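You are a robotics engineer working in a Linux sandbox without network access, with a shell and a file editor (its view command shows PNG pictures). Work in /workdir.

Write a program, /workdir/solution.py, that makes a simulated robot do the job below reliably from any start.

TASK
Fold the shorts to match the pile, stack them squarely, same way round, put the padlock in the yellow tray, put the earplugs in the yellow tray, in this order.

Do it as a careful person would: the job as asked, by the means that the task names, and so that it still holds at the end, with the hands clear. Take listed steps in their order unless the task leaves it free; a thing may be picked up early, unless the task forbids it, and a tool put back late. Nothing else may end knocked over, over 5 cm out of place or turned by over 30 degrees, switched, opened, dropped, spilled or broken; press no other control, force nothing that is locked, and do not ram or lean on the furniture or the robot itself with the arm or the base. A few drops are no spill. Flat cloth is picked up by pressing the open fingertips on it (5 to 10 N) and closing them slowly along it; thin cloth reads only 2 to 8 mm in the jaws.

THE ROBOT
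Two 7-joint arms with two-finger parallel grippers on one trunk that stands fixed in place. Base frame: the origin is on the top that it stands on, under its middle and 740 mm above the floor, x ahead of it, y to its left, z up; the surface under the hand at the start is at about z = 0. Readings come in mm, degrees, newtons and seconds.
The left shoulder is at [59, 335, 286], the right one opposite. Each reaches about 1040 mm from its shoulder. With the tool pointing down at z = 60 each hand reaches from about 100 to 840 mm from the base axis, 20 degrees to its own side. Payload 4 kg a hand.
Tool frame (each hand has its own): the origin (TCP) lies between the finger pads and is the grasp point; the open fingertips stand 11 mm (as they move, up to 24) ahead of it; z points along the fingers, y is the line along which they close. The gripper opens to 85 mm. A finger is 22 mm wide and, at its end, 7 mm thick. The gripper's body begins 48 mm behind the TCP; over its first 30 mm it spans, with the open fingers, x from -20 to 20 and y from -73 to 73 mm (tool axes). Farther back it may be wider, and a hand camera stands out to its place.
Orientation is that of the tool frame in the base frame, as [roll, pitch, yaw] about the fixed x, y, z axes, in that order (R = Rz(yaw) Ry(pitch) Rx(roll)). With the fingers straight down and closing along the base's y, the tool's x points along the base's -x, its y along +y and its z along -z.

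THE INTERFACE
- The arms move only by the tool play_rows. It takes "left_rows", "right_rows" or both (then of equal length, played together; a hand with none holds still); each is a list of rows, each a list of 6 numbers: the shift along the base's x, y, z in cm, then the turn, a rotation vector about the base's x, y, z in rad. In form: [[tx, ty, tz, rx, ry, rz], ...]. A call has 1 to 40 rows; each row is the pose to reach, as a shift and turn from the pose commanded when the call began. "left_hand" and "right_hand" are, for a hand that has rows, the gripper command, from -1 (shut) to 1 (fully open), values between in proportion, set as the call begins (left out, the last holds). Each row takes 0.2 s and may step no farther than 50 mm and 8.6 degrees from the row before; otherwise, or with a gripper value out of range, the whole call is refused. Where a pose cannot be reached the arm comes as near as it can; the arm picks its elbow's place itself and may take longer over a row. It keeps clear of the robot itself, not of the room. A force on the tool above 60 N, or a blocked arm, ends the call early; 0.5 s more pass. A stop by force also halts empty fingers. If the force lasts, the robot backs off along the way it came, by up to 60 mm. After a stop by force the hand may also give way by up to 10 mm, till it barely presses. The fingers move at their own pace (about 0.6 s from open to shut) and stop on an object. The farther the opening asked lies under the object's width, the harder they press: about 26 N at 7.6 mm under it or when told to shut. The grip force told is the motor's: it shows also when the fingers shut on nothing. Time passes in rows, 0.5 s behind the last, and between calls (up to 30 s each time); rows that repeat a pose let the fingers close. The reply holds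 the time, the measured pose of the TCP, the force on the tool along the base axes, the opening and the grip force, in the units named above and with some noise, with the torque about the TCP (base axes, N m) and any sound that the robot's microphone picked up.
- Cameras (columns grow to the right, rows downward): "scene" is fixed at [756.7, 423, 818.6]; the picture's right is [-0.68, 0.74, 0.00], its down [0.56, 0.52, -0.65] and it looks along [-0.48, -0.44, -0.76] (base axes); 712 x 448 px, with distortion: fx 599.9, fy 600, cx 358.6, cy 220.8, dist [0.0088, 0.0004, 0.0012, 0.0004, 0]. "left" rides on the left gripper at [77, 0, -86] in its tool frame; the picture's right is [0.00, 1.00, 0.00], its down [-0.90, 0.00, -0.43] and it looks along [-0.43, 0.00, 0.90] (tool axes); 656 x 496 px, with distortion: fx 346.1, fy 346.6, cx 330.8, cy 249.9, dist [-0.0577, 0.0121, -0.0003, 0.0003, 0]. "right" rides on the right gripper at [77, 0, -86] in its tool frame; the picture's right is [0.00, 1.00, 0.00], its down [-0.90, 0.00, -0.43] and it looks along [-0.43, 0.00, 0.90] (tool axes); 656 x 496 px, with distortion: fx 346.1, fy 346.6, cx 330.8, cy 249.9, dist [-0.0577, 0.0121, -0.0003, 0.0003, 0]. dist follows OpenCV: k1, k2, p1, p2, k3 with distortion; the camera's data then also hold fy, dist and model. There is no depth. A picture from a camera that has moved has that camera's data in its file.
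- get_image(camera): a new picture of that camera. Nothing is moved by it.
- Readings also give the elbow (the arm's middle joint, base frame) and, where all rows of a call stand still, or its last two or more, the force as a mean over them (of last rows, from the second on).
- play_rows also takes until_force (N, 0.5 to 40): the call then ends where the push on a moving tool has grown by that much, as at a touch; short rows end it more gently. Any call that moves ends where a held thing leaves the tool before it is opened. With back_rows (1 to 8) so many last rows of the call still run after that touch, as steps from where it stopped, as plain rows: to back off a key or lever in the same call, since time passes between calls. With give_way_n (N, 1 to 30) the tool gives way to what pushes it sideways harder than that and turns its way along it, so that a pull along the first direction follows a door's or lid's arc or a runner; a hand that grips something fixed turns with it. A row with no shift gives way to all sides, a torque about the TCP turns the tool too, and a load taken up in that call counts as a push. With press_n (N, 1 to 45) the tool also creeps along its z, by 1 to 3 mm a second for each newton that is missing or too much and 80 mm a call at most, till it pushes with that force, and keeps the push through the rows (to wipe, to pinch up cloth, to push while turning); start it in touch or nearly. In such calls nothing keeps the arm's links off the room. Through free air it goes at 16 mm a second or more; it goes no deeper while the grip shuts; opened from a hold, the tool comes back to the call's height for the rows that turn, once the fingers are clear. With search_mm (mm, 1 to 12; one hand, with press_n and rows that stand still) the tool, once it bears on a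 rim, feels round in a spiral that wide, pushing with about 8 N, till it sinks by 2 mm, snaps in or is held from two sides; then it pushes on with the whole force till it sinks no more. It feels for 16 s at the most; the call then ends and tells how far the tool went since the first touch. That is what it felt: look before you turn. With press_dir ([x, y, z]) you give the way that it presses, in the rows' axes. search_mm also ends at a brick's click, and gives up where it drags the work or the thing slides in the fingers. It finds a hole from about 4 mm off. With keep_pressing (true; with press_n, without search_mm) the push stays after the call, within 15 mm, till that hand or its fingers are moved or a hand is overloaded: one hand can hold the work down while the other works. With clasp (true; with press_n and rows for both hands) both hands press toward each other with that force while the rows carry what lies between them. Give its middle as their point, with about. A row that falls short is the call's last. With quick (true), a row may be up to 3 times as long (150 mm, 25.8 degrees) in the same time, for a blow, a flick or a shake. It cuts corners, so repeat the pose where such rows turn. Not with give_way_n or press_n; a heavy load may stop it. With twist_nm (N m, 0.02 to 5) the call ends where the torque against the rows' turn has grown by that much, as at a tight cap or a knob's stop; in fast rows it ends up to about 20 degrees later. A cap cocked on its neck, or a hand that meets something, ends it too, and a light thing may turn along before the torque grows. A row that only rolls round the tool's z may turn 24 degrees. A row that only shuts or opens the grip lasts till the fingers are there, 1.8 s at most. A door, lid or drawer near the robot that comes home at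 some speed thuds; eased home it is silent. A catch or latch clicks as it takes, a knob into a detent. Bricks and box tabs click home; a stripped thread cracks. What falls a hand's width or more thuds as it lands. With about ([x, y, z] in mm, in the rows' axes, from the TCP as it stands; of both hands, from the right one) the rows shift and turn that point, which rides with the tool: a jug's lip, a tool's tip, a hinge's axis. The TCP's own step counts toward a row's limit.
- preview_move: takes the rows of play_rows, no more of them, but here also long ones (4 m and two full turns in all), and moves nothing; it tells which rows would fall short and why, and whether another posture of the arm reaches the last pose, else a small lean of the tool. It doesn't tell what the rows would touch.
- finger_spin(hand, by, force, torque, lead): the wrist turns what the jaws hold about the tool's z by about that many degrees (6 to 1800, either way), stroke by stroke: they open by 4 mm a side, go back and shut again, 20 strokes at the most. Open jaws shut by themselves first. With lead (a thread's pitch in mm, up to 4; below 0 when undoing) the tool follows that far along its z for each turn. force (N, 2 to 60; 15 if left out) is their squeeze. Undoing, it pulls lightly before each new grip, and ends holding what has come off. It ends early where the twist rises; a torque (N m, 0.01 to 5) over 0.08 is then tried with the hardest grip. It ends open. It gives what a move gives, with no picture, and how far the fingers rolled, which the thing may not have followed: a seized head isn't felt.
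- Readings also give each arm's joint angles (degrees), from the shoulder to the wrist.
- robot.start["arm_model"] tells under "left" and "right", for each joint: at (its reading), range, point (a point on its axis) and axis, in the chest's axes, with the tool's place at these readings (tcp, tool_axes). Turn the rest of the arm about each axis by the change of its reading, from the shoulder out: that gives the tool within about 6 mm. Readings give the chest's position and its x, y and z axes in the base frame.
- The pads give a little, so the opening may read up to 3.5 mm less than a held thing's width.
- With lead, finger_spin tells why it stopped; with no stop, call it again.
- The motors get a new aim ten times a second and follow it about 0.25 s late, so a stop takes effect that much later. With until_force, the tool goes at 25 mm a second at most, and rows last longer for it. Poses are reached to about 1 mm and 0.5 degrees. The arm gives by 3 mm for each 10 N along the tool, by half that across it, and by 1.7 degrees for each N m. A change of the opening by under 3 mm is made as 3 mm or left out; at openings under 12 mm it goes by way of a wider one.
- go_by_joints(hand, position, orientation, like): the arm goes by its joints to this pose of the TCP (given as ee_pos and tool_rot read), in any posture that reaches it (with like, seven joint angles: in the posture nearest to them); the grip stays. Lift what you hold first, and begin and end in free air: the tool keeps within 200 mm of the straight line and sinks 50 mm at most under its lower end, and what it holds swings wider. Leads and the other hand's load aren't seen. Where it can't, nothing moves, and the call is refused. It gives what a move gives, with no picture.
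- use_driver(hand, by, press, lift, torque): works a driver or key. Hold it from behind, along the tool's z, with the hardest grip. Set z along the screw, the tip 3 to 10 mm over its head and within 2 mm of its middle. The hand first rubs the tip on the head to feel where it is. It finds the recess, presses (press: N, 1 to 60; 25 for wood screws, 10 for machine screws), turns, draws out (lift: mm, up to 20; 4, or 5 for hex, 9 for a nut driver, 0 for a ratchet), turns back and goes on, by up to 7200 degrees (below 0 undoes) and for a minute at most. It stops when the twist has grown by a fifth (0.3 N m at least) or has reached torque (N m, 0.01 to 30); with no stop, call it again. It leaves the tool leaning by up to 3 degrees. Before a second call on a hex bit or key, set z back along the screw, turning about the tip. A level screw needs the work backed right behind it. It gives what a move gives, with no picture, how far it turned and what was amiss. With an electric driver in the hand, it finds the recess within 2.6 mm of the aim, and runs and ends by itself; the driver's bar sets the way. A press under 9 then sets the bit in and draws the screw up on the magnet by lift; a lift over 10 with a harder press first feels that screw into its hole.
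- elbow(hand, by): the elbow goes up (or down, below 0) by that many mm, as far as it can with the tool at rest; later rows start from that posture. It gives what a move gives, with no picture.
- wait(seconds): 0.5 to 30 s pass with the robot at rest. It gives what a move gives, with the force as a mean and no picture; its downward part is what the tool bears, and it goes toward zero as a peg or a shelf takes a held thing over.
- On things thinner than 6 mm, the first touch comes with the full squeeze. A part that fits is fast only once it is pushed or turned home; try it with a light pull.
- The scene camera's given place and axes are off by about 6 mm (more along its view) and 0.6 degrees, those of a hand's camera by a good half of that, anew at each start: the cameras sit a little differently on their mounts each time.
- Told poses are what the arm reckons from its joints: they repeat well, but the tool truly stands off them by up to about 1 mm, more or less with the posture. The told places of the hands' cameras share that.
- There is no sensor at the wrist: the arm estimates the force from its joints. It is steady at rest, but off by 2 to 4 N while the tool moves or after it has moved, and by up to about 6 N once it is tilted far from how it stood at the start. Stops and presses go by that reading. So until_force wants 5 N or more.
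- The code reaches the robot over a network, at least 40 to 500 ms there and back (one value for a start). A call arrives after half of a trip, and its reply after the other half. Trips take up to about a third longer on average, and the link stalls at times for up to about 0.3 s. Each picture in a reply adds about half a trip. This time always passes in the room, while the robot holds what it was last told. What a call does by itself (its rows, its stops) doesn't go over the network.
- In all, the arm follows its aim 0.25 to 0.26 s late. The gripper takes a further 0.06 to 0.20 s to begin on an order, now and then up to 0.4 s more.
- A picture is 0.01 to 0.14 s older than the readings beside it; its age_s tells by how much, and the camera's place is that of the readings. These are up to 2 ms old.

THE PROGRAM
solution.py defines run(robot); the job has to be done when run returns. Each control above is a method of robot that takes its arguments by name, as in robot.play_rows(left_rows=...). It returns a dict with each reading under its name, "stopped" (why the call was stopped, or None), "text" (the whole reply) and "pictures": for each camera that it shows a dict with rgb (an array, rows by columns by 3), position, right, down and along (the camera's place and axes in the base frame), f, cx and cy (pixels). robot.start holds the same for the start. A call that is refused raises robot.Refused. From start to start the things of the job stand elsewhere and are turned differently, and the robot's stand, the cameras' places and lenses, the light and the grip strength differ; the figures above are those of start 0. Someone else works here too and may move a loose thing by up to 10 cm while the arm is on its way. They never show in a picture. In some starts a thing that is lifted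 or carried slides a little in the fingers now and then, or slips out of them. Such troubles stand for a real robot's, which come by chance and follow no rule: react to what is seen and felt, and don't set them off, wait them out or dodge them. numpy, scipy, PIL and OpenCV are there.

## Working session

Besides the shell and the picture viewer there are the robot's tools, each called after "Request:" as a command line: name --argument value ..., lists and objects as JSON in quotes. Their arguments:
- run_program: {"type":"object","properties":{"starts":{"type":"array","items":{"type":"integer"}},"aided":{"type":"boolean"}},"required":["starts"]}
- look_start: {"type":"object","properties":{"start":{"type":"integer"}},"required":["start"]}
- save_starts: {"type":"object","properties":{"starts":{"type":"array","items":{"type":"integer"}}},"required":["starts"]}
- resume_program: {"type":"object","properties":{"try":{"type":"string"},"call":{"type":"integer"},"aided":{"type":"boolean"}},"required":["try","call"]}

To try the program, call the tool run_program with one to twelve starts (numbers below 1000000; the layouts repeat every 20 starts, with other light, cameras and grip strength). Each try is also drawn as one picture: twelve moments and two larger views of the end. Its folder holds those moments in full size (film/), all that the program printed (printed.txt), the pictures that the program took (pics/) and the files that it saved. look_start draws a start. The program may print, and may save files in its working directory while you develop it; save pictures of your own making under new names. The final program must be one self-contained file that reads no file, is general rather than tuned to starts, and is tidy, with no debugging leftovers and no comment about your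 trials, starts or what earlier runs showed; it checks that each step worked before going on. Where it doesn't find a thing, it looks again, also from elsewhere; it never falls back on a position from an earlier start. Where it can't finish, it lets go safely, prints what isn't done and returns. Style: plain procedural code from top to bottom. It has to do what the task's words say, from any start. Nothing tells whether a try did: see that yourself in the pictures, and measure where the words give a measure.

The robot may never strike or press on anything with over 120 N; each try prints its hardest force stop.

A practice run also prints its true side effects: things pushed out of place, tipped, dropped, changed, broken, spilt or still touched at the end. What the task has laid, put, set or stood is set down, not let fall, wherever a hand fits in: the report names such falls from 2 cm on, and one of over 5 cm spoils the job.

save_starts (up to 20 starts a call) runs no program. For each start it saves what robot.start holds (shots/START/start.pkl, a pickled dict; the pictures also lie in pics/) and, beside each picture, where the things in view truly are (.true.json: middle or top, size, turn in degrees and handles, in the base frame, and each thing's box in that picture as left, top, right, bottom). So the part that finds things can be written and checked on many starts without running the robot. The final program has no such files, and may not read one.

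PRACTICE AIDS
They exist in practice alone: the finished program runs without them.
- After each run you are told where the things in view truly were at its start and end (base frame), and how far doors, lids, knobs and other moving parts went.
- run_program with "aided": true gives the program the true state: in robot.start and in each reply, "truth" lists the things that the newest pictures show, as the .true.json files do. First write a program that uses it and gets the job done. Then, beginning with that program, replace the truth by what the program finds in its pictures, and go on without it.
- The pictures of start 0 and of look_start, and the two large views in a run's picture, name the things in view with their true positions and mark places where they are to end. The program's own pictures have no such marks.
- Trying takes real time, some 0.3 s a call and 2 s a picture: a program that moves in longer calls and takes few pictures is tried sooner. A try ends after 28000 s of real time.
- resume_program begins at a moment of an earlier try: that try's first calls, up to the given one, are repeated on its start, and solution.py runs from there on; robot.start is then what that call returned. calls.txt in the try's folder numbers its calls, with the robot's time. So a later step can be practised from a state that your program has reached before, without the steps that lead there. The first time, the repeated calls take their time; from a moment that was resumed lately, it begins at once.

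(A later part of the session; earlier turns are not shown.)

```bash
cd /workdir && sed -n 420,860p solution.py
```

```text
    thing = None if guess is None else close_look(bot, kind, guess, height, 180)
    for spot in np.array([[460, -200], [460, 100], [460, -360], [300, -100]], float):
        if thing:
            break
        pictures = survey(bot, "right", spot, 180, 400)
        found = [spot_thing(picture, spot, 400, kind) for picture in pictures]
        for rough in sorted(filter(None, found), key=lambda thing: thing["misfit"]):
            thing = thing or close_look(bot, kind, rough["body"], height, 180)
    if not thing:
        raise RuntimeError(f"could not find the {name}")
    return thing


# ---------------------------------------------------------------- the shorts

def pinch(bot, spots, width, force):
    """Press the open fingertips on the spots and shut them along the cloth. Tells whether both hands hold some."""
    travel(bot, {hand: shifted(q, z=16 - 0.15 * width) for hand, q in spots.items()}, step=30, grip=width)
    stay(bot, HANDS, 6, press_n=force, press_dir=DOWN)
    if stay(bot, HANDS, 2, grip=0, press_n=force, press_dir=DOWN):
        stay(bot, HANDS, 1, grip=0)
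    if min(opening(bot, hand) for hand in HANDS) > 1:
        return True
    stay(bot, HANDS, 1, grip=width)
    travel(bot, {hand: shifted(q, z=100) for hand, q in spots.items()})
    return False


def pinch_right_edge(bot, frame, length, half):
    """The left hand takes the right edge at the hem, the right hand at the waist, each with a finger beside it."""
    width, beside = 66, {"left": 5, "right": 8}
    heading = frame[1]
    edges = {"left": (length - 20, -half["hem"]), "right": (20, -half["waist"])}

    def spot(hand, z):
        a, b = edges[hand]
        q = pose(to_base(frame, a, b - beside[hand] + width / 2), z, heading + 180, 6 * unit(heading + 90))
        return reachable(hand, q, heading)

    travel(bot, {hand: spot(hand, 100) for hand in HANDS}, grip=width)
    for hand, end in (("left", 1), ("right", -1)):
        edges[hand] = edge_near_corner(snap(bot, hand), frame, *edges[hand], end)
        if edges[hand] is None:
            return False
    return pinch(bot, {hand: spot(hand, 0) for hand in HANDS}, width, 8)


def swing_over(bot, frame, length, half):
    """Carry the pinched edge over in an arc, lay it just inside the left edge, and let go."""
    heading = frame[1]
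    left = unit(heading + 90)
    starts = {hand: where(bot, hand) for hand in HANDS}
    ends = {"left": pose(to_base(frame, length - 26, half["hem"] - 34), 14, heading + 180, -25 * left),
            "right": pose(to_base(frame, 16, half["waist"] - 38), 14, heading + 180, -20 * unit(heading))}
    ends["right"] = reachable("right", ends["right"], heading + 90)
    radius = {hand: (ends[hand] - starts[hand])[:2] @ left / 2 for hand in HANDS}
    ways = {hand: [] for hand in HANDS}
    for hand in HANDS:
        starts[hand][3] = heading + 180
        for across in radius["left"] * np.r_[np.linspace(-0.97, 0.9, 26), 0.95, 0.98, 1]:
            across = np.clip(across, -radius[hand], radius[hand])
            part = (across / radius[hand] + 1) / 2
            q = starts[hand] + part * (ends[hand] - starts[hand])
            q[2] = 10 + 4 * part + 0.5 * (radius[hand] - abs(across)) + 0.45 * np.sqrt(radius[hand] ** 2 - across ** 2)
            slack = (15 if hand == "right" else -5) * np.sin(np.pi * part)
            ways[hand].append(shifted(q, slack * unit(heading)))
    travel(bot, ways, step=30)
    stay(bot, HANDS, 1, grip=24)
    away = {hand: [shifted(q, 15 * left, 14), shifted(q, 20 * left, 60)] for hand, q in ends.items()}
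    travel(bot, {hand: [reachable(hand, q, heading + 90) for q in way] for hand, way in away.items()}, step=12)


def beside_shorts(frame):
    """Where the right hand waits while the left one's camera looks at the halved shorts."""
    return pose(to_base(frame, 200, -150), 150, 225, (0, 10))


def fold_lengthwise(bot):
    """Fold the right half over the left. Returns the frame, half width and area that the shorts had."""
    guess = np.array([400, where(bot, "left")[1]])
    found = garments([bot["reply"]["pictures"][hand] for hand in HANDS], guess, 5)
    if found:
        guess[1] = np.vstack([points for points, _ in found])[:, 1].mean()
    clear = view_pose("right", [530, max(guess[1] - 450, SHOULDER["right"][1])], 380, 180, 0)
    take_posture(bot, "right", clear)
    take_posture(bot, "left", view_pose("left", guess + [90, 0], 450, 180, 16))
    for _ in range(3):
        flat = find_garment(bot, "shorts", guess, 5, 180, (-400, 500))
        frame, length, half = measure_flat(flat)
        if pinch_right_edge(bot, frame, length, half):
            break
        travel(bot, {"right": [shifted(where(bot, "right"), z=100), clear]})
        guess = flat.mean(axis=0)
    else:
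        raise RuntimeError("could not pinch the edge of the shorts")
    swing_over(bot, frame, length, half)
    travel(bot, {"left": pose(to_base(frame, 320, 200), 260, 180), "right": beside_shorts(frame)}, grip=OPEN)
    return frame, half["hem"], len(flat)


def right_bearing(xy):
    """The heading along which the right hand leans to reach far across."""
    return heading_of(xy - SHOULDER["right"][:2]) + 8


def both_hands(frame, z, gap):
    """Poses that hold the cross fold: the right hand at the frame's origin, the left one gap to the left of it."""
    origin, heading = frame
    return {"right": reachable("right", pose(origin, z, heading + 270), right_bearing(origin)),
            "left": reachable("left", pose(to_base(frame, 0, gap), z, heading + 270))}


def carry(bot, stations, gap, step):
    """Lead both hands through stations of (place of the right hand, heading, height)."""
    poses = [both_hands((origin, heading), z, gap) for origin, heading, z in stations]
    travel(bot, {hand: [q[hand] for q in poses] for hand in HANDS}, step=step)


def find_halved(bot, frame, area, yaw):
    """The points of the shorts after the lengthwise fold."""
    points = find_garment(bot, "shorts", to_base(frame, 240, 150), 8, yaw, (-400, frame[0][1] + 300))
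    if not 0.45 < len(points) / area < 0.62:
        raise RuntimeError("the lengthwise fold did not come out")
    return points


def find_pile(bot, frame, width):
    """Frame, length and width of the pile, which lies to the left of the shorts and is as wide as half of them."""
    guess = to_base(frame, 270, 510)
    for _ in range(3):
        points = find_garment(bot, "pile", guess, PILE_TOP - 7, 270, (frame[0][1] + 330, 1300))
        pile = measure_folded(points)
        if abs(pile[2] - width) < 30:
            return pile
        guess = points.mean(axis=0) - [0, 50]
    raise RuntimeError("could not make out the pile")


def pinch_cross_fold(bot, frame, area, fold):
    """Pinch the halved shorts so far from the waist.

    Returns the frame at the right hand, and from there the distances to the left hand and to the middle of the shorts.
    """
    for _ in range(3):
        a, b = to_frame(frame, find_halved(bot, frame, area, 270))
        waist = np.percentile(lowest(b, a, np.arange(20, 160, 10)), 25)
        edge = lowest(a, b, waist + np.array([25, fold - 45]))
        gap = -lowest(a, -b, [waist + fold - 35])[0] - 45 - edge[1] - INSET
        held = to_base(frame, waist + fold, edge[1] + INSET), frame[1]
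        travel(bot, both_hands(held, 100, gap), grip=OPEN)
        if pinch(bot, both_hands(held, 0, gap), OPEN, 10):
            return held, gap, (edge.min() + b.max()) / 2 - edge[1] - INSET
        travel(bot, {"right": beside_shorts(frame)})
    raise RuntimeError("could not pinch the shorts at the cross fold")


def way_down(landing, heading, fold):
    """The right hand's stations from hanging to landing. They draw the legs out under the fold, a little leftward."""
    ahead, left = unit(heading), unit(heading + 90)
    run_up = min(260, (landing[0] - 190) / ahead[0])
    stations = [(landing - run_up * ahead, heading, fold)]
    for part in np.linspace(0, 1, 11):
        back, aside = run_up + part * (15 - run_up), np.interp(part, [0, 0.3, 1], [0, 35, 0])
        stations.append((landing - back * ahead + aside * left, heading, np.interp(part, [0, 1], [fold - 52, LOW + 4])))
    return stations + [(landing, heading, LOW)]


def lay_on_pile(bot, held, gap, fold, goal):
    """Lift the shorts by the cross fold and lay them down, legs underneath, with the right pinch at the goal frame."""
    heading = goal[1]
    ahead, left = unit(heading), unit(heading + 90)

    # the right arm lays its end down as near to the goal as it reaches
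    for short in range(0, 500, 5):
        stations = way_down(goal[0] - short * unit(heading + 45), heading, fold)
        if all(span("right", pose(xy, z, 0, 68 * unit(right_bearing(xy)))) <= WRIST_SPAN[1] for xy, _, z in stations):
            break
    carry(bot, [(to_base(held, -back, 0), held[1], z) for back, z in ((0, 60), (40, 170), (80, fold))], gap - 3, 25)
    carry(bot, stations[:1], gap - SLACK, 25)
    stay(bot, HANDS, 3)
    carry(bot, stations[1:], gap - SLACK, 20)
    here = where(bot, "right")
    stay(bot, ["right"], 1, grip=44)
    travel(bot, {"right": [shifted(here, 14 * ahead, 10), shifted(here, 14 * ahead - 30 * left, 70)]}, step=15)
    travel(bot, {"right": pose((450, held[0][1] - 140), 250, 225, (0, 10))}, grip=OPEN)

    # the left hand draws them the rest of the way, and a little farther as they trail behind it
    trail = min(short / 100, 1)
    end = reachable("left", pose(to_base(goal, 2 * trail, gap - SLACK + 7 * trail), LOW, heading + 270))
    travel(bot, {"left": end}, step=12)
    stay(bot, ["left"], 1, grip=30)
    travel(bot, {"left": [reachable("left", shifted(end, 35 * ahead, z)) for z in (22, 70)]}, step=15)


def press_cross_fold(bot, pile, length, width):
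    """Press the fold flat with the open fingertips."""
    for part in (0.67, 0.22):
        on = reachable("left", pose(to_base(pile, length - 15, part * width), PILE_TOP + 12, pile[1] + 180))
        above = reachable("left", shifted(on, z=70))
        travel(bot, {"left": [above, on]}, step=35, grip=OPEN)
        stay(bot, ["left"], 6, press_n=12, press_dir=DOWN)
        move(bot, {"left": above}, step=35)


def upper_leg_edge(picture, pile, width):
    """How far to the left the upper leg reaches. Where the pile shows beside it, it is in the leg's shade."""
    grid = grid_around(to_base(pile, 85, width - 20), 50, 1)
    colours = top_view(picture, grid, PILE_TOP)[0]
    cloth, green = is_cloth(colours), colours[..., 1]
    lit = cloth & (green > 0.8 * np.median(green[cloth]))
    lit = cv2.morphologyEx(lit.astype(np.uint8), cv2.MORPH_OPEN, disc(3)) > 0
    return to_frame(pile, grid[lit])[1].max(initial=0)


def is_creased(picture, pile, length):
    """Whether a dark line shows where the right hand held the cross fold."""
    grid = grid_around(to_base(pile, length - 55, 75), 75, 1)
    colours, seen = top_view(picture, grid, PILE_TOP + 18)
    cloth, blue = is_cloth(colours) & seen, colours[..., 2]
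    shade = cv2.GaussianBlur(np.where(cloth, blue / np.median(blue[cloth]), 1), (0, 0), 1.5)
    inner = (cv2.erode(cloth.astype(np.uint8), disc(8)) > 0) & (to_frame(pile, grid)[1] > 30)
    return (cv2.morphologyEx(shade, cv2.MORPH_BLACKHAT, disc(10))[inner] > 0.1).sum() > 100


def measure_stack(bot, pile, length, width):
    """In the pile's frame: the two edges at the waist's right corner, and the upper leg's left edge.

    Also whether the top is creased, and the most by which the shorts are off the pile's outline.
    """
    middle = to_base(pile, length / 2, width / 2)
    pictures = survey(bot, "left", middle, 270, 450)
    found = [points for points, _ in garments(pictures, middle, PILE_TOP + 12)]
    if not found:
        raise RuntimeError("could not see the stack")
    a, b = to_frame(pile, max(found, key=len))
    leg = upper_leg_edge(pictures[0], pile, width)
    return {"waist": a[b < 50].min(initial=length), "side": b[a < 60].min(initial=width), "leg": leg,
            "creased": is_creased(pictures[1], pile, length),
            "off": max(-a.min(), a.max() - length, -b.min(), b.max() - width, width - leg)}


def stroke(bot, pile, spot, heading, way):
    """Slide the cloth at the spot by so much with the fingertips; spot and heading are in the pile's frame."""
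    on = reachable("left", pose(to_base(pile, *spot), PILE_TOP + 12, pile[1] + 270))
    slide = (way + GIVE) * unit(pile[1] + heading)
    travel(bot, {"left": [reachable("left", shifted(on, z=60)), on]}, step=35, grip=20)
    stay(bot, ["left"], 6, press_n=7, press_dir=DOWN)
    move(bot, {"left": shifted(where(bot, "left"), slide)}, step=5, press_n=7, press_dir=DOWN)
    travel(bot, {"left": reachable("left", shifted(where(bot, "left"), z=60))}, step=20)


def square_up(bot, pile, length, width):
    """Look at the stack, stroke out a crease, and stroke the upper leg and the waist into line with the pile."""
    stack = measure_stack(bot, pile, length, width)
    for strokes in range(6):
        leg, skew = stack["leg"], max(stack["side"], 3) - stack["waist"]
        if stack["off"] > 55:
            break
        if stack["creased"] and strokes < 2:
            stroke(bot, pile, (length - 36, 30), 250, 20)
        elif leg < width - 4:
            stroke(bot, pile, (95, leg - 28), 90, width + 2 - leg)
        elif leg > width + 12:
            stroke(bot, pile, (110, width - 60), 270, leg - width - 2)
        elif skew > 11:
            stroke(bot, pile, (length - 75, 30), 0, min(0.7 * skew, 22))
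        elif stack["side"] < -8:
            stroke(bot, pile, (60, 50), 135, min(5 - stack["side"], 20))
        else:
            break
        stack = measure_stack(bot, pile, length, width)
    if stack["off"] > 30:
        raise RuntimeError("the shorts do not lie squarely on the pile")
    if stack["off"] > 18:
        print(f"Not quite neat: the shorts are {stack['off']:.0f} mm off the pile's outline.")


def fold_and_stack(bot, frame, half_width, area):
    """Fold the halved shorts to the pile's length and lay them squarely on it."""
    calibrate(bot, "left", *[find_halved(bot, frame, area, yaw).mean(axis=0) for yaw in (180, 270)])
    pile, length, width = find_pile(bot, frame, half_width)
    fold = length - 6
    held, gap, middle = pinch_cross_fold(bot, frame, area, fold)
    lay_on_pile(bot, held, gap, fold, (to_base(pile, length - 36, width / 2 - middle + SLACK), pile[1]))
    press_cross_fold(bot, pile, length, width)
    square_up(bot, pile, length, width)


# ---------------------------------------------------------------- the small things

def yaw_near(heading):
    """Of the two yaws that are alike for a grip, the one that leaves the camera on the side away from the robot."""
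    return 190 + wrap(heading - 190, 180)


def outside(tray, points):
    """How far the points lie outside the tray's rim."""
    a, b = to_frame(tray["frame"], points)
    return np.maximum(np.abs(a) - TRAY["size"][0] / 2, np.abs(b) - TRAY["size"][1] / 2)


def long_way(tray):
    """The heading of the tray's length that points away from the robot or to its left."""
    return 45 + wrap(tray["frame"][1] - 45, 180)


def choose_grip(thing, tray, blocks):
    """Pose and opening for a grip across the thing, or by turns along it once the fingers have been blocked.

    Where the tray's wall is in their way or between them, they stay above the rim.
    """
    middle, heading = thing["frame"]
    if blocks % 2:
        xy, height, yaw, width = middle, GRIP_LOW - 4, yaw_near(heading + 90), thing["size"][0]
    else:
        xy, height, yaw, width = thing["body"], GRIP_LOW, yaw_near(heading), thing["size"][1]
    swept = np.array([to_base((xy, yaw), a, b * (width / 2 + 16)) for a in (-11, 11) for b in np.linspace(-1, 1, 9)])
    if outside(tray, swept).min() < 4 + 5 * blocks:
        return pose(xy, GRIP_HIGH, yaw), min(width + 30, OPEN)
    return pose(xy, height, yaw), min(width + 18, OPEN)


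def slide_from_wall(bot, thing, yaw, tray):
    """Set the shut fingertips on a thing that lies lower than the rim, and slide it away from the tray's wall."""
    beyond = outside(tray, thing["body"])
    down = [pose(thing["body"], z, yaw) for z in (GRIP_HIGH, 10)]
    if abs(beyond) > 13 and move(bot, {"right": down}, step=8, until_force=6):
        away = 35 * np.sign(beyond) * unit(heading_of(thing["body"] - tray["frame"][0]))
        move(bot, {"right": shifted(where(bot, "right"), away)}, step=6, press_n=7, press_dir=DOWN)


def tray_is_at(picture, tray):
    """Whether the yellow in this picture still matches the tray's known place."""
    grid = grid_around(tray["frame"][0], 200, 1)
    masks, seen, _ = colour_masks(picture, grid, TRAY)
    yellow = max(blobs(masks[0], 500), key=np.sum, default=np.zeros_like(seen))
    beyond = outside(tray, grid)
    return yellow.sum() > 0.25 * (seen & (beyond < 0)).sum() and (yellow & (beyond > 10)).sum() < 0.03 * yellow.sum()


def take_to_tray(bot, thing, grasp, tray, side):
    """Carry the gripped thing just over the rim, till it hangs across one half of the tray."""
    heading = thing["frame"][1]
    yaw = yaw_near(grasp[3] + long_way(tray) + 90 - heading)
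    slot = tray["frame"][0] + 28 * side * unit(long_way(tray)), heading + yaw - grasp[3]
    lifted = shifted(grasp, z=LIFT)
    over = pose(to_base(slot, *to_frame(thing["frame"], grasp[:2])), lifted[2], yaw)
    if move(bot, {"right": lifted}, step=15) or move(bot, {"right": over}, step=25):
        return
    if not tray_is_at(snap(bot, "right"), tray):
        # it goes back to where it lay, so that the tray can be looked for
        move(bot, {"right": lifted}, step=25)


def set_down(bot, grasp, tray):
    """If the right hand still holds its thing, lower it till it rests and let go."""
    here, held = where(bot, "right"), opening(bot, "right")
    if held > 2:
        floor = TRAY_FLOOR if outside(tray, here[:2]) < 0 else 0
        move(bot, {"right": shifted(here, z=floor + min(grasp[2], GRIP_LOW) - here[2])}, step=8, until_force=8)
        stay(bot, ["right"], 1, grip=min(held + 14, OPEN))


def find_tray(bot):
    """The tray's place. A second look at it, with the hand turned, calibrates the camera."""
    first = find_thing(bot, "tray", TRAY)
    second = close_look(bot, TRAY, first["body"], 300, 270)
    if second:
        calibrate(bot, "right", first["body"], second["body"])
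    return first["body"]


def put_in_tray(bot, name, tray_spot, side):
    """Put the thing in the half of the tray on that side (1 or -1) of its middle. Returns the side where it lies."""
    kind = THINGS[name]
    guess, blocks = None, 0
    for _ in range(10):
        tray = find_thing(bot, "tray", TRAY, tray_spot)
        thing = find_thing(bot, name, kind, guess)
        tray_spot, guess = tray["body"], thing["body"]
        if outside(tray, thing["outline"]).max() < 3:
            return 1 if (guess - tray_spot) @ unit(long_way(tray)) > 0 else -1
        grasp, width = choose_grip(thing, tray, blocks)
        travel(bot, {"right": [shifted(grasp, z=100), shifted(grasp, z=45)]}, grip=width)
        again = spot_thing(snap(bot, "right"), guess, 100, kind)
        if again is None or np.linalg.norm(again["body"] - guess) > 15:
            continue
        if move(bot, {"right": grasp}, step=10, until_force=8):
            blocks += 1
        else:
            blocks = 0
            stay(bot, ["right"], 1, grip=0)
            if opening(bot, "right") > 10:
                take_to_tray(bot, thing, grasp, tray, side)
            elif grasp[2] == GRIP_HIGH and opening(bot, "right") < 2:
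                slide_from_wall(bot, thing, grasp[3], tray)
            set_down(bot, grasp, tray)
        here = where(bot, "right")
        guess = here[:2]
        travel(bot, {"right": shifted(here, z=110 - here[2])}, step=25)
    raise RuntimeError(f"could not get the {name} into the tray")


# ---------------------------------------------------------------- the job

def stand_down(bot):
    """Set down whatever the hands hold, let go and lift them clear."""
    poses = {hand: where(bot, hand) for hand in HANDS}
    holding = [hand for hand in HANDS if opening(bot, hand) > 1 and bot["reply"][hand + "_gripper_force"] > 8]
    if holding:
        move(bot, {hand: shifted(poses[hand], z=8 - poses[hand][2]) for hand in holding}, step=15, until_force=8)
        for hand in holding:
            stay(bot, [hand], 1, grip=min(opening(bot, hand) + 20, OPEN))
    for hand in HANDS:
        here = where(bot, hand)
        move(bot, {hand: reachable(hand, shifted(here, z=max(180 - here[2], 0)))}, step=25)


def run(robot):
    bot = {"robot": robot, "reply": robot.start, "camera_error": {hand: np.zeros(2) for hand in HANDS}}
    to_do = ["fold the shorts and stack them", "put the padlock in the tray", "put the earplugs in the tray"]
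    try:
        fold_and_stack(bot, *fold_lengthwise(bot))
        to_do.pop(0)
        tray_spot = find_tray(bot)
        side = put_in_tray(bot, "padlock", tray_spot, 1)
        to_do.pop(0)
        put_in_tray(bot, "earplugs", tray_spot, -side)
        print("Done.")
    except (RuntimeError, robot.Refused) as trouble:
        print(f"Stopped: {trouble}. Not done: {'; '.join(to_do)}.")
    stand_down(bot)
```

Request:
run_program --starts '[180,181,182,183,184,185,186,187,188,189,190,191]'

```text
start 180: the program ran to its end; ended at 193 s after 119 calls; force stops 0; side effects: none; picture: runs/051_start180/film.png
truly, at the start (base frame, mm): blue work shorts middle [372.0, 295.0, 3.0], its own corners (two of the hem, then the upper outer ends) [[610.0, -22.0, 7.0], [610.0, 612.0, 7.0], [130.0, 493.0, 7.0], [131.0, 100.0, 11.0]], the middle of its top edge [130.0, 295.0, 2.0], 100% lying open; padlock middle [598.0, -195.0, 9.0], turned -116.0 degrees; issue tray top [476.0, -206.0, 4.0], turned 4.0 degrees; earplugs middle [586.0, -82.0, 10.0], turned 82.0 degrees; yellow tray middle [476.0, -206.0, 13.0], turned 4.0 degrees
truly, at the end (base frame, mm): blue work shorts middle [458.0, 762.0, 41.0], its own corners (two of the hem, then the upper outer ends) [[376.0, 912.0, 31.0], [367.0, 927.0, 12.0], [318.0, 810.0, 35.0], [323.0, 805.0, 56.0]], the middle of its top edge [327.0, 623.0, 46.0], 31% lying open; padlock middle [473.0, -178.0, 13.0], turned -86.0 degrees; issue tray top [476.0, -206.0, 4.0], turned 4.0 degrees; earplugs middle [478.0, -236.0, 14.0], turned 94.0 degrees; yellow tray middle [476.0, -206.0, 13.0], turned 4.0 degrees; folded blue shorts middle [445.0, 778.0, 24.0], turned 89.0 degrees; folded blue shorts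 middle [451.0, 784.0, 8.0], turned 86.0 degrees
Done.

start 181: the program ran to its end; ended at 203 s after 119 calls; force stops 0; side effects: none; picture: runs/051_start181/film.png
truly, at the start (base frame, mm): blue work shorts middle [372.0, 295.0, 3.0], its own corners (two of the hem, then the upper outer ends) [[610.0, -22.0, 7.0], [610.0, 612.0, 7.0], [130.0, 493.0, 7.0], [131.0, 100.0, 11.0]], the middle of its top edge [130.0, 295.0, 2.0], 100% lying open; padlock middle [513.0, -129.0, 9.0], turned -68.0 degrees; issue tray top [380.0, -95.0, 4.0], turned 90.0 degrees; earplugs middle [514.0, -240.0, 10.0], turned -52.0 degrees; yellow tray middle [380.0, -95.0, 13.0], turned 90.0 degrees
truly, at the end (base frame, mm): blue work shorts middle [454.0, 818.0, 41.0], its own corners (two of the hem, then the upper outer ends) [[330.0, 925.0, 33.0], [306.0, 947.0, 25.0], [299.0, 821.0, 36.0], [308.0, 834.0, 53.0]], the middle of its top edge [357.0, 657.0, 52.0], 31% lying open; padlock middle [411.0, -98.0, 13.0], turned -2.0 degrees; issue tray top [380.0, -95.0, 4.0], turned 90.0 degrees; earplugs middle [353.0, -95.0, 14.0], turned 0.0 degrees; yellow tray middle [380.0, -95.0, 13.0], turned 90.0 degrees; folded blue shorts middle [428.0, 824.0, 24.0], turned 108.0 degrees; folded blue shorts middle [431.0, 831.0, 8.0], turned 105.0 degrees
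Done.

start 182: the program ran to its end; ended at 260 s after 127 calls; force stops 0; side effects: none; picture: runs/051_start182/film.png
truly, at the start (base frame, mm): blue work shorts middle [372.0, 295.0, 3.0], its own corners (two of the hem, then the upper outer ends) [[610.0, -22.0, 7.0], [610.0, 612.0, 7.0], [130.0, 493.0, 7.0], [131.0, 100.0, 11.0]], the middle of its top edge [130.0, 295.0, 2.0], 100% lying open; padlock middle [536.0, -213.0, 9.0], turned -64.0 degrees; issue tray top [380.0, -95.0, 4.0], turned 90.0 degrees; earplugs middle [570.0, -129.0, 10.0], turned 12.0 degrees; yellow tray middle [380.0, -95.0, 13.0], turned 90.0 degrees
truly, at the end (base frame, mm): blue work shorts middle [437.0, 792.0, 41.0], its own corners (two of the hem, then the upper outer ends) [[352.0, 958.0, 29.0], [340.0, 963.0, 32.0], [296.0, 821.0, 33.0], [290.0, 832.0, 46.0]], the middle of its top edge [309.0, 648.0, 50.0], 31% lying open; padlock middle [412.0, -98.0, 13.0], turned -3.0 degrees; issue tray top [380.0, -95.0, 4.0], turned 90.0 degrees; earplugs middle [353.0, -96.0, 14.0], turned -179.0 degrees; yellow tray middle [380.0, -95.0, 13.0], turned 90.0 degrees; folded blue shorts middle [422.0, 807.0, 24.0], turned 92.0 degrees; folded blue shorts middle [427.0, 813.0, 8.0], turned 89.0 degrees
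Done.

start 183: the program ran to its end; ended at 223 s after 111 calls; force stops 0; side effects: none; picture: runs/051_start183/film.png
truly, at the start (base frame, mm): blue work shorts middle [372.0, 195.0, 3.0], its own corners (two of the hem, then the upper outer ends) [[610.0, -122.0, 7.0], [610.0, 512.0, 7.0], [130.0, 393.0, 7.0], [131.0, 0.0, 11.0]], the middle of its top edge [130.0, 195.0, 2.0], 100% lying open; padlock middle [543.0, -240.0, 9.0], turned 69.0 degrees; issue tray top [380.0, -195.0, 4.0], turned 90.0 degrees; earplugs middle [541.0, -175.0, 10.0], turned 86.0 degrees; yellow tray middle [380.0, -195.0, 13.0], turned 90.0 degrees
truly, at the end (base frame, mm): blue work shorts middle [392.0, 708.0, 41.0], its own corners (two of the hem, then the upper outer ends) [[382.0, 877.0, 33.0], [383.0, 907.0, 18.0], [283.0, 817.0, 33.0], [270.0, 792.0, 50.0]], the middle of its top edge [220.0, 634.0, 33.0], 31% lying open; padlock middle [410.0, -194.0, 13.0], turned -179.0 degrees; issue tray top [380.0, -195.0, 4.0], turned 90.0 degrees; earplugs middle [352.0, -196.0, 14.0], turned -180.0 degrees; yellow tray middle [380.0, -195.0, 13.0], turned 90.0 degrees; folded blue shorts middle [394.0, 731.0, 24.0], turned 69.0 degrees; folded blue shorts middle [401.0, 735.0, 8.0], turned 66.0 degrees
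Done.

start 184: the program ran to its end; ended at 207 s after 119 calls; force stops 0; side effects: none; picture: runs/051_start184/film.png
truly, at the start (base frame, mm): blue work shorts middle [372.0, 145.0, 3.0], its own corners (two of the hem, then the upper outer ends) [[610.0, -172.0, 7.0], [610.0, 462.0, 7.0], [130.0, 343.0, 7.0], [131.0, -50.0, 11.0]], the middle of its top edge [130.0, 145.0, 2.0], 100% lying open; padlock middle [522.0, -288.0, 9.0], turned -1.0 degrees; issue tray top [380.0, -245.0, 4.0], turned 90.0 degrees; earplugs middle [591.0, -358.0, 10.0], turned 145.0 degrees; yellow tray middle [380.0, -245.0, 13.0], turned 90.0 degrees
truly, at the end (base frame, mm): blue work shorts middle [470.0, 656.0, 41.0], its own corners (two of the hem, then the upper outer ends) [[397.0, 803.0, 33.0], [375.0, 830.0, 21.0], [324.0, 719.0, 35.0], [327.0, 693.0, 56.0]], the middle of its top edge [330.0, 525.0, 33.0], 32% lying open; padlock middle [409.0, -245.0, 13.0], turned -1.0 degrees; issue tray top [380.0, -245.0, 4.0], turned 90.0 degrees; earplugs middle [352.0, -244.0, 14.0], turned 180.0 degrees; yellow tray middle [380.0, -245.0, 13.0], turned 90.0 degrees; folded blue shorts middle [464.0, 675.0, 24.0], turned 91.0 degrees; folded blue shorts middle [469.0, 681.0, 8.0], turned 89.0 degrees
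Done.

start 185: the program ran to its end; ended at 254 s after 134 calls; force stops 0; side effects: none; picture: runs/051_start185/film.png
truly, at the start (base frame, mm): blue work shorts middle [372.0, 245.0, 3.0], its own corners (two of the hem, then the upper outer ends) [[610.0, -72.0, 7.0], [610.0, 562.0, 7.0], [130.0, 443.0, 7.0], [131.0, 50.0, 11.0]], the middle of its top edge [130.0, 245.0, 2.0], 100% lying open; padlock middle [594.0, -205.0, 9.0], turned 94.0 degrees; issue tray top [380.0, -145.0, 4.0], turned 90.0 degrees; earplugs middle [500.0, -172.0, 10.0], turned 18.0 degrees; yellow tray middle [380.0, -145.0, 13.0], turned 90.0 degrees
truly, at the end (base frame, mm): blue work shorts middle [482.0, 738.0, 41.0], its own corners (two of the hem, then the upper outer ends) [[408.0, 888.0, 33.0], [394.0, 908.0, 25.0], [333.0, 801.0, 35.0], [339.0, 776.0, 54.0]], the middle of its top edge [341.0, 604.0, 44.0], 30% lying open; padlock middle [410.0, -143.0, 13.0], turned -178.0 degrees; issue tray top [380.0, -145.0, 4.0], turned 90.0 degrees; earplugs middle [351.0, -143.0, 14.0], turned 180.0 degrees; yellow tray middle [380.0, -145.0, 13.0], turned 90.0 degrees; folded blue shorts middle [472.0, 753.0, 24.0], turned 92.0 degrees
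Done.

start 186: the program ran to its end; ended at 218 s after 120 calls; force stops 0; side effects: none; picture: runs/051_start186/film.png
truly, at the start (base frame, mm): blue work shorts middle [372.0, 195.0, 3.0], its own corners (two of the hem, then the upper outer ends) [[610.0, -122.0, 7.0], [610.0, 512.0, 7.0], [130.0, 393.0, 7.0], [131.0, 0.0, 11.0]], the middle of its top edge [130.0, 195.0, 2.0], 100% lying open; padlock middle [532.0, -194.0, 9.0], turned 55.0 degrees; issue tray top [380.0, -195.0, 4.0], turned 90.0 degrees; earplugs middle [611.0, -229.0, 10.0], turned 0.0 degrees; yellow tray middle [380.0, -195.0, 13.0], turned 90.0 degrees
truly, at the end (base frame, mm): blue work shorts middle [358.0, 708.0, 42.0], its own corners (two of the hem, then the upper outer ends) [[318.0, 866.0, 33.0], [314.0, 892.0, 16.0], [227.0, 797.0, 37.0], [232.0, 769.0, 62.0]], the middle of its top edge [193.0, 607.0, 39.0], 31% lying open; padlock middle [410.0, -194.0, 13.0], turned -179.0 degrees; issue tray top [380.0, -195.0, 4.0], turned 90.0 degrees; earplugs middle [351.0, -195.0, 14.0], turned 0.0 degrees; yellow tray middle [380.0, -195.0, 13.0], turned 90.0 degrees; folded blue shorts middle [352.0, 728.0, 24.0], turned 78.0 degrees; folded blue shorts middle [358.0, 733.0, 8.0], turned 76.0 degrees
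Done.

start 187: the program ran to its end; ended at 207 s after 119 calls; force stops 0; side effects: none; picture: runs/051_start187/film.png
truly, at the start (base frame, mm): blue work shorts middle [372.0, 295.0, 3.0], its own corners (two of the hem, then the upper outer ends) [[610.0, -22.0, 7.0], [610.0, 612.0, 7.0], [130.0, 493.0, 7.0], [131.0, 100.0, 11.0]], the middle of its top edge [130.0, 295.0, 2.0], 100% lying open; padlock middle [563.0, -235.0, 9.0], turned 135.0 degrees; issue tray top [380.0, -95.0, 4.0], turned 90.0 degrees; earplugs middle [583.0, -117.0, 10.0], turned 100.0 degrees; yellow tray middle [380.0, -95.0, 13.0], turned 90.0 degrees
truly, at the end (base frame, mm): blue work shorts middle [360.0, 812.0, 42.0], its own corners (two of the hem, then the upper outer ends) [[234.0, 925.0, 33.0], [219.0, 951.0, 28.0], [211.0, 809.0, 34.0], [212.0, 817.0, 54.0]], the middle of its top edge [272.0, 642.0, 48.0], 30% lying open; padlock middle [410.0, -94.0, 13.0], turned -178.0 degrees; issue tray top [380.0, -95.0, 4.0], turned 90.0 degrees; earplugs middle [351.0, -97.0, 14.0], turned -179.0 degrees; yellow tray middle [380.0, -95.0, 13.0], turned 90.0 degrees; folded blue shorts middle [339.0, 824.0, 24.0], turned 107.0 degrees; folded blue shorts middle [342.0, 831.0, 8.0], turned 105.0 degrees
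Done.

start 188: the program ran to its end; ended at 200 s after 110 calls; force stops 0; side effects: none; picture: runs/051_start188/film.png
truly, at the start (base frame, mm): blue work shorts middle [372.0, 95.0, 3.0], its own corners (two of the hem, then the upper outer ends) [[610.0, -222.0, 7.0], [610.0, 412.0, 7.0], [130.0, 293.0, 7.0], [131.0, -100.0, 11.0]], the middle of its top edge [130.0, 95.0, 2.0], 100% lying open; padlock middle [612.0, -283.0, 9.0], turned -137.0 degrees; issue tray top [380.0, -295.0, 4.0], turned 90.0 degrees; earplugs middle [512.0, -266.0, 10.0], turned 79.0 degrees; yellow tray middle [380.0, -295.0, 13.0], turned 90.0 degrees
truly, at the end (base frame, mm): blue work shorts middle [399.0, 618.0, 42.0], its own corners (two of the hem, then the upper outer ends) [[326.0, 769.0, 33.0], [312.0, 793.0, 25.0], [256.0, 676.0, 37.0], [254.0, 652.0, 57.0]], the middle of its top edge [265.0, 479.0, 35.0], 30% lying open; padlock middle [409.0, -294.0, 13.0], turned 0.0 degrees; issue tray top [380.0, -295.0, 4.0], turned 90.0 degrees; earplugs middle [351.0, -294.0, 14.0], turned 180.0 degrees; yellow tray middle [380.0, -295.0, 13.0], turned 90.0 degrees; folded blue shorts middle [387.0, 636.0, 24.0], turned 88.0 degrees; folded blue shorts middle [393.0, 642.0, 8.0], turned 86.0 degrees
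Done.

start 189: the program ran to its end; ended at 207 s after 111 calls; force stops 0; side effects: none; picture: runs/051_start189/film.png
truly, at the start (base frame, mm): blue work shorts middle [372.0, 195.0, 3.0], its own corners (two of the hem, then the upper outer ends) [[610.0, -122.0, 7.0], [610.0, 512.0, 7.0], [130.0, 393.0, 7.0], [131.0, 0.0, 11.0]], the middle of its top edge [130.0, 195.0, 2.0], 100% lying open; padlock middle [591.0, -268.0, 9.0], turned -6.0 degrees; issue tray top [380.0, -195.0, 4.0], turned 90.0 degrees; earplugs middle [514.0, -188.0, 10.0], turned -129.0 degrees; yellow tray middle [380.0, -195.0, 13.0], turned 90.0 degrees
truly, at the end (base frame, mm): blue work shorts middle [377.0, 707.0, 42.0], its own corners (two of the hem, then the upper outer ends) [[352.0, 871.0, 33.0], [345.0, 897.0, 9.0], [255.0, 805.0, 37.0], [251.0, 778.0, 59.0]], the middle of its top edge [204.0, 615.0, 37.0], 32% lying open; padlock middle [408.0, -195.0, 13.0], turned -2.0 degrees; issue tray top [380.0, -195.0, 4.0], turned 90.0 degrees; earplugs middle [350.0, -193.0, 14.0], turned 0.0 degrees; yellow tray middle [380.0, -195.0, 13.0], turned 90.0 degrees; folded blue shorts middle [377.0, 732.0, 24.0], turned 74.0 degrees; folded blue shorts middle [383.0, 737.0, 8.0], turned 71.0 degrees
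Done.

start 190: the program ran to its end; ended at 202 s after 118 calls; force stops 0; side effects: none; picture: runs/051_start190/film.png
truly, at the start (base frame, mm): blue work shorts middle [372.0, 195.0, 3.0], its own corners (two of the hem, then the upper outer ends) [[610.0, -122.0, 7.0], [610.0, 512.0, 7.0], [130.0, 393.0, 7.0], [131.0, 0.0, 11.0]], the middle of its top edge [130.0, 195.0, 2.0], 100% lying open; padlock middle [580.0, -224.0, 9.0], turned 19.0 degrees; issue tray top [380.0, -195.0, 4.0], turned 90.0 degrees; earplugs middle [496.0, -201.0, 10.0], turned -168.0 degrees; yellow tray middle [380.0, -195.0, 13.0], turned 90.0 degrees
truly, at the end (base frame, mm): blue work shorts middle [460.0, 677.0, 41.0], its own corners (two of the hem, then the upper outer ends) [[388.0, 845.0, 32.0], [364.0, 851.0, 25.0], [314.0, 728.0, 38.0], [319.0, 708.0, 55.0]], the middle of its top edge [325.0, 533.0, 39.0], 31% lying open; padlock middle [408.0, -193.0, 13.0], turned -178.0 degrees; issue tray top [378.0, -195.0, 4.0], turned 90.0 degrees; earplugs middle [351.0, -194.0, 14.0], turned 0.0 degrees; yellow tray middle [378.0, -195.0, 13.0], turned 90.0 degrees; folded blue shorts middle [452.0, 696.0, 24.0], turned 90.0 degrees; folded blue shorts middle [458.0, 702.0, 8.0], turned 87.0 degrees
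Done.

start 191: the program ran to its end; ended at 199 s after 118 calls; force stops 0; side effects: none; picture: runs/051_start191/film.png
truly, at the start (base frame, mm): blue work shorts middle [372.0, 195.0, 3.0], its own corners (two of the hem, then the upper outer ends) [[610.0, -122.0, 7.0], [610.0, 512.0, 7.0], [130.0, 393.0, 7.0], [131.0, 0.0, 11.0]], the middle of its top edge [130.0, 195.0, 2.0], 100% lying open; padlock middle [555.0, -269.0, 9.0], turned -85.0 degrees; issue tray top [380.0, -195.0, 4.0], turned 90.0 degrees; earplugs middle [562.0, -195.0, 10.0], turned 31.0 degrees; yellow tray middle [380.0, -195.0, 13.0], turned 90.0 degrees
truly, at the end (base frame, mm): blue work shorts middle [455.0, 704.0, 41.0], its own corners (two of the hem, then the upper outer ends) [[334.0, 840.0, 32.0], [309.0, 839.0, 25.0], [301.0, 707.0, 37.0], [309.0, 691.0, 51.0]], the middle of its top edge [371.0, 525.0, 43.0], 31% lying open; padlock middle [412.0, -198.0, 13.0], turned -2.0 degrees; issue tray top [380.0, -195.0, 4.0], turned 90.0 degrees; earplugs middle [352.0, -195.0, 14.0], turned -179.0 degrees; yellow tray middle [380.0, -195.0, 13.0], turned 90.0 degrees; folded blue shorts middle [440.0, 717.0, 24.0], turned 108.0 degrees; folded blue shorts middle [443.0, 724.0, 8.0], turned 106.0 degrees
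Done.
```

```bash
cd /workdir && cat dev/ev.py; cat dev/pvc.py; python3 dev/ev.py <<'E'
180 445 778 89 376 912 367 927 318 810 323 805 327 623
181 428 824 108 330 925 306 947 299 821 308 834 357 657
182 422 807 92 352 958 340 963 296 821 290 832 309 648
183 394 731 69 382 877 383 907 283 817 270 792 220 634
184 464 675 91 397 803 375 830 324 719 327 693 330 525
185 472 753 92 408 888 394 908 333 801 339 776 341 604
186 352 728 78 318 866 314 892 227 797 232 769 193 607
187 339 824 107 234 925 219 951 211 809 212 817 272 642
188 387 636 88 326 769 312 793 256 676 254 652 265 479
189 377 732 74 352 871 345 897 255 805 251 778 204 615
190 452 696 90 388 845 364 851 314 728 319 708 325 533
191 440 717 108 334 840 309 839 301 707 309 691 371 525
E
for d in runs/051_*; do echo $d $(ls $d/pics/*left.png | wc -l) $(ls $d/pics/*right.png | wc -l); done; python3 dev/pvc.py 051
```

```text
# usage: lines "start px py pyaw  hemR hemL lowW topW neck (x y each)"
import sys,numpy as np
for l in sys.stdin:
    v=[float(x) for x in l.replace(',',' ').split()]
    if not v: continue
    s,px,py,h=v[:4]; t=np.radians((h+45)%90-45); P=np.array(v[4:]).reshape(-1,2)-[px,py]
    Q=np.c_[P@[np.cos(t),np.sin(t)],P@[-np.sin(t),np.cos(t)]].round().astype(int)
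    print(int(s),' '.join(str(q.tolist()).replace(' ','') for q in Q),' waist out',-139-Q[2:,0].min(),' right out',-158-Q[4,1],' left out',Q[:2,1].max()-158,' width',Q[:2,1].max()-Q[4,1])
import sys; sys.path.insert(0,'/workdir/dev')
from pv import *
PILES[0]=(445,778,-1)
ims=[];lab=[]
for d in sorted(glob.glob(f'/workdir/runs/{sys.argv[1]}_*'),key=lambda d:int(d.split('start')[1])):
    s=int(d.split('start')[1]); fs=sorted(glob.glob(d+'/pics/*_left.png'))
    ims.append(pileview(load(fs[-2]),PILES[s%20],s=1.0,R=(190,195))); lab.append(str(s))
sheet(ims,'/workdir/dev/s.jpg',4,labels=lab)
180 [-71,133] [-81,148] [-128,30] [-122,25] [-115,-157]  waist out -11  right out -1  left out -10  width 305
181 [-62,126] [-78,155] [-124,37] [-111,47] [-119,-137]  waist out -15  right out -21  left out -3  width 292
182 [-65,153] [-77,159] [-125,18] [-131,30] [-118,-155]  waist out -8  right out -3  left out 1  width 314
183 [-64,132] [-73,160] [-134,41] [-138,13] [-128,-153]  waist out -1  right out -5  left out 2  width 313
184 [-65,129] [-86,157] [-139,46] [-137,20] [-137,-148]  waist out 0  right out -10  left out -1  width 305
185 [-59,137] [-73,158] [-137,53] [-132,28] [-136,-144]  waist out -2  right out -14  left out 0  width 302
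186 [-62,128] [-71,153] [-137,42] [-126,15] [-130,-151]  waist out -2  right out -7  left out -5  width 304
187 [-71,127] [-78,157] [-127,23] [-123,30] [-117,-154]  waist out -12  right out -4  left out -1  width 311
188 [-66,131] [-80,154] [-132,35] [-133,11] [-116,-161]  waist out -6  right out 3  left out -4  width 315
189 [-62,127] [-76,150] [-137,37] [-134,9] [-134,-160]  waist out -2  right out 2  left out -8  width 310
190 [-64,149] [-88,155] [-138,32] [-133,12] [-127,-163]  waist out -1  right out 5  left out -3  width 318
191 [-63,150] [-87,157] [-135,33] [-133,16] [-125,-161]  waist out -4  right out 3  left out -1  width 318
runs/051_start180 16 22
runs/051_start181 16 22
runs/051_start182 18 22
runs/051_start183 14 22
runs/051_start184 16 22
runs/051_start185 20 22
runs/051_start186 16 22
runs/051_start187 16 22
runs/051_start188 14 22
runs/051_start189 14 22
runs/051_start190 16 22
runs/051_start191 16 22
```

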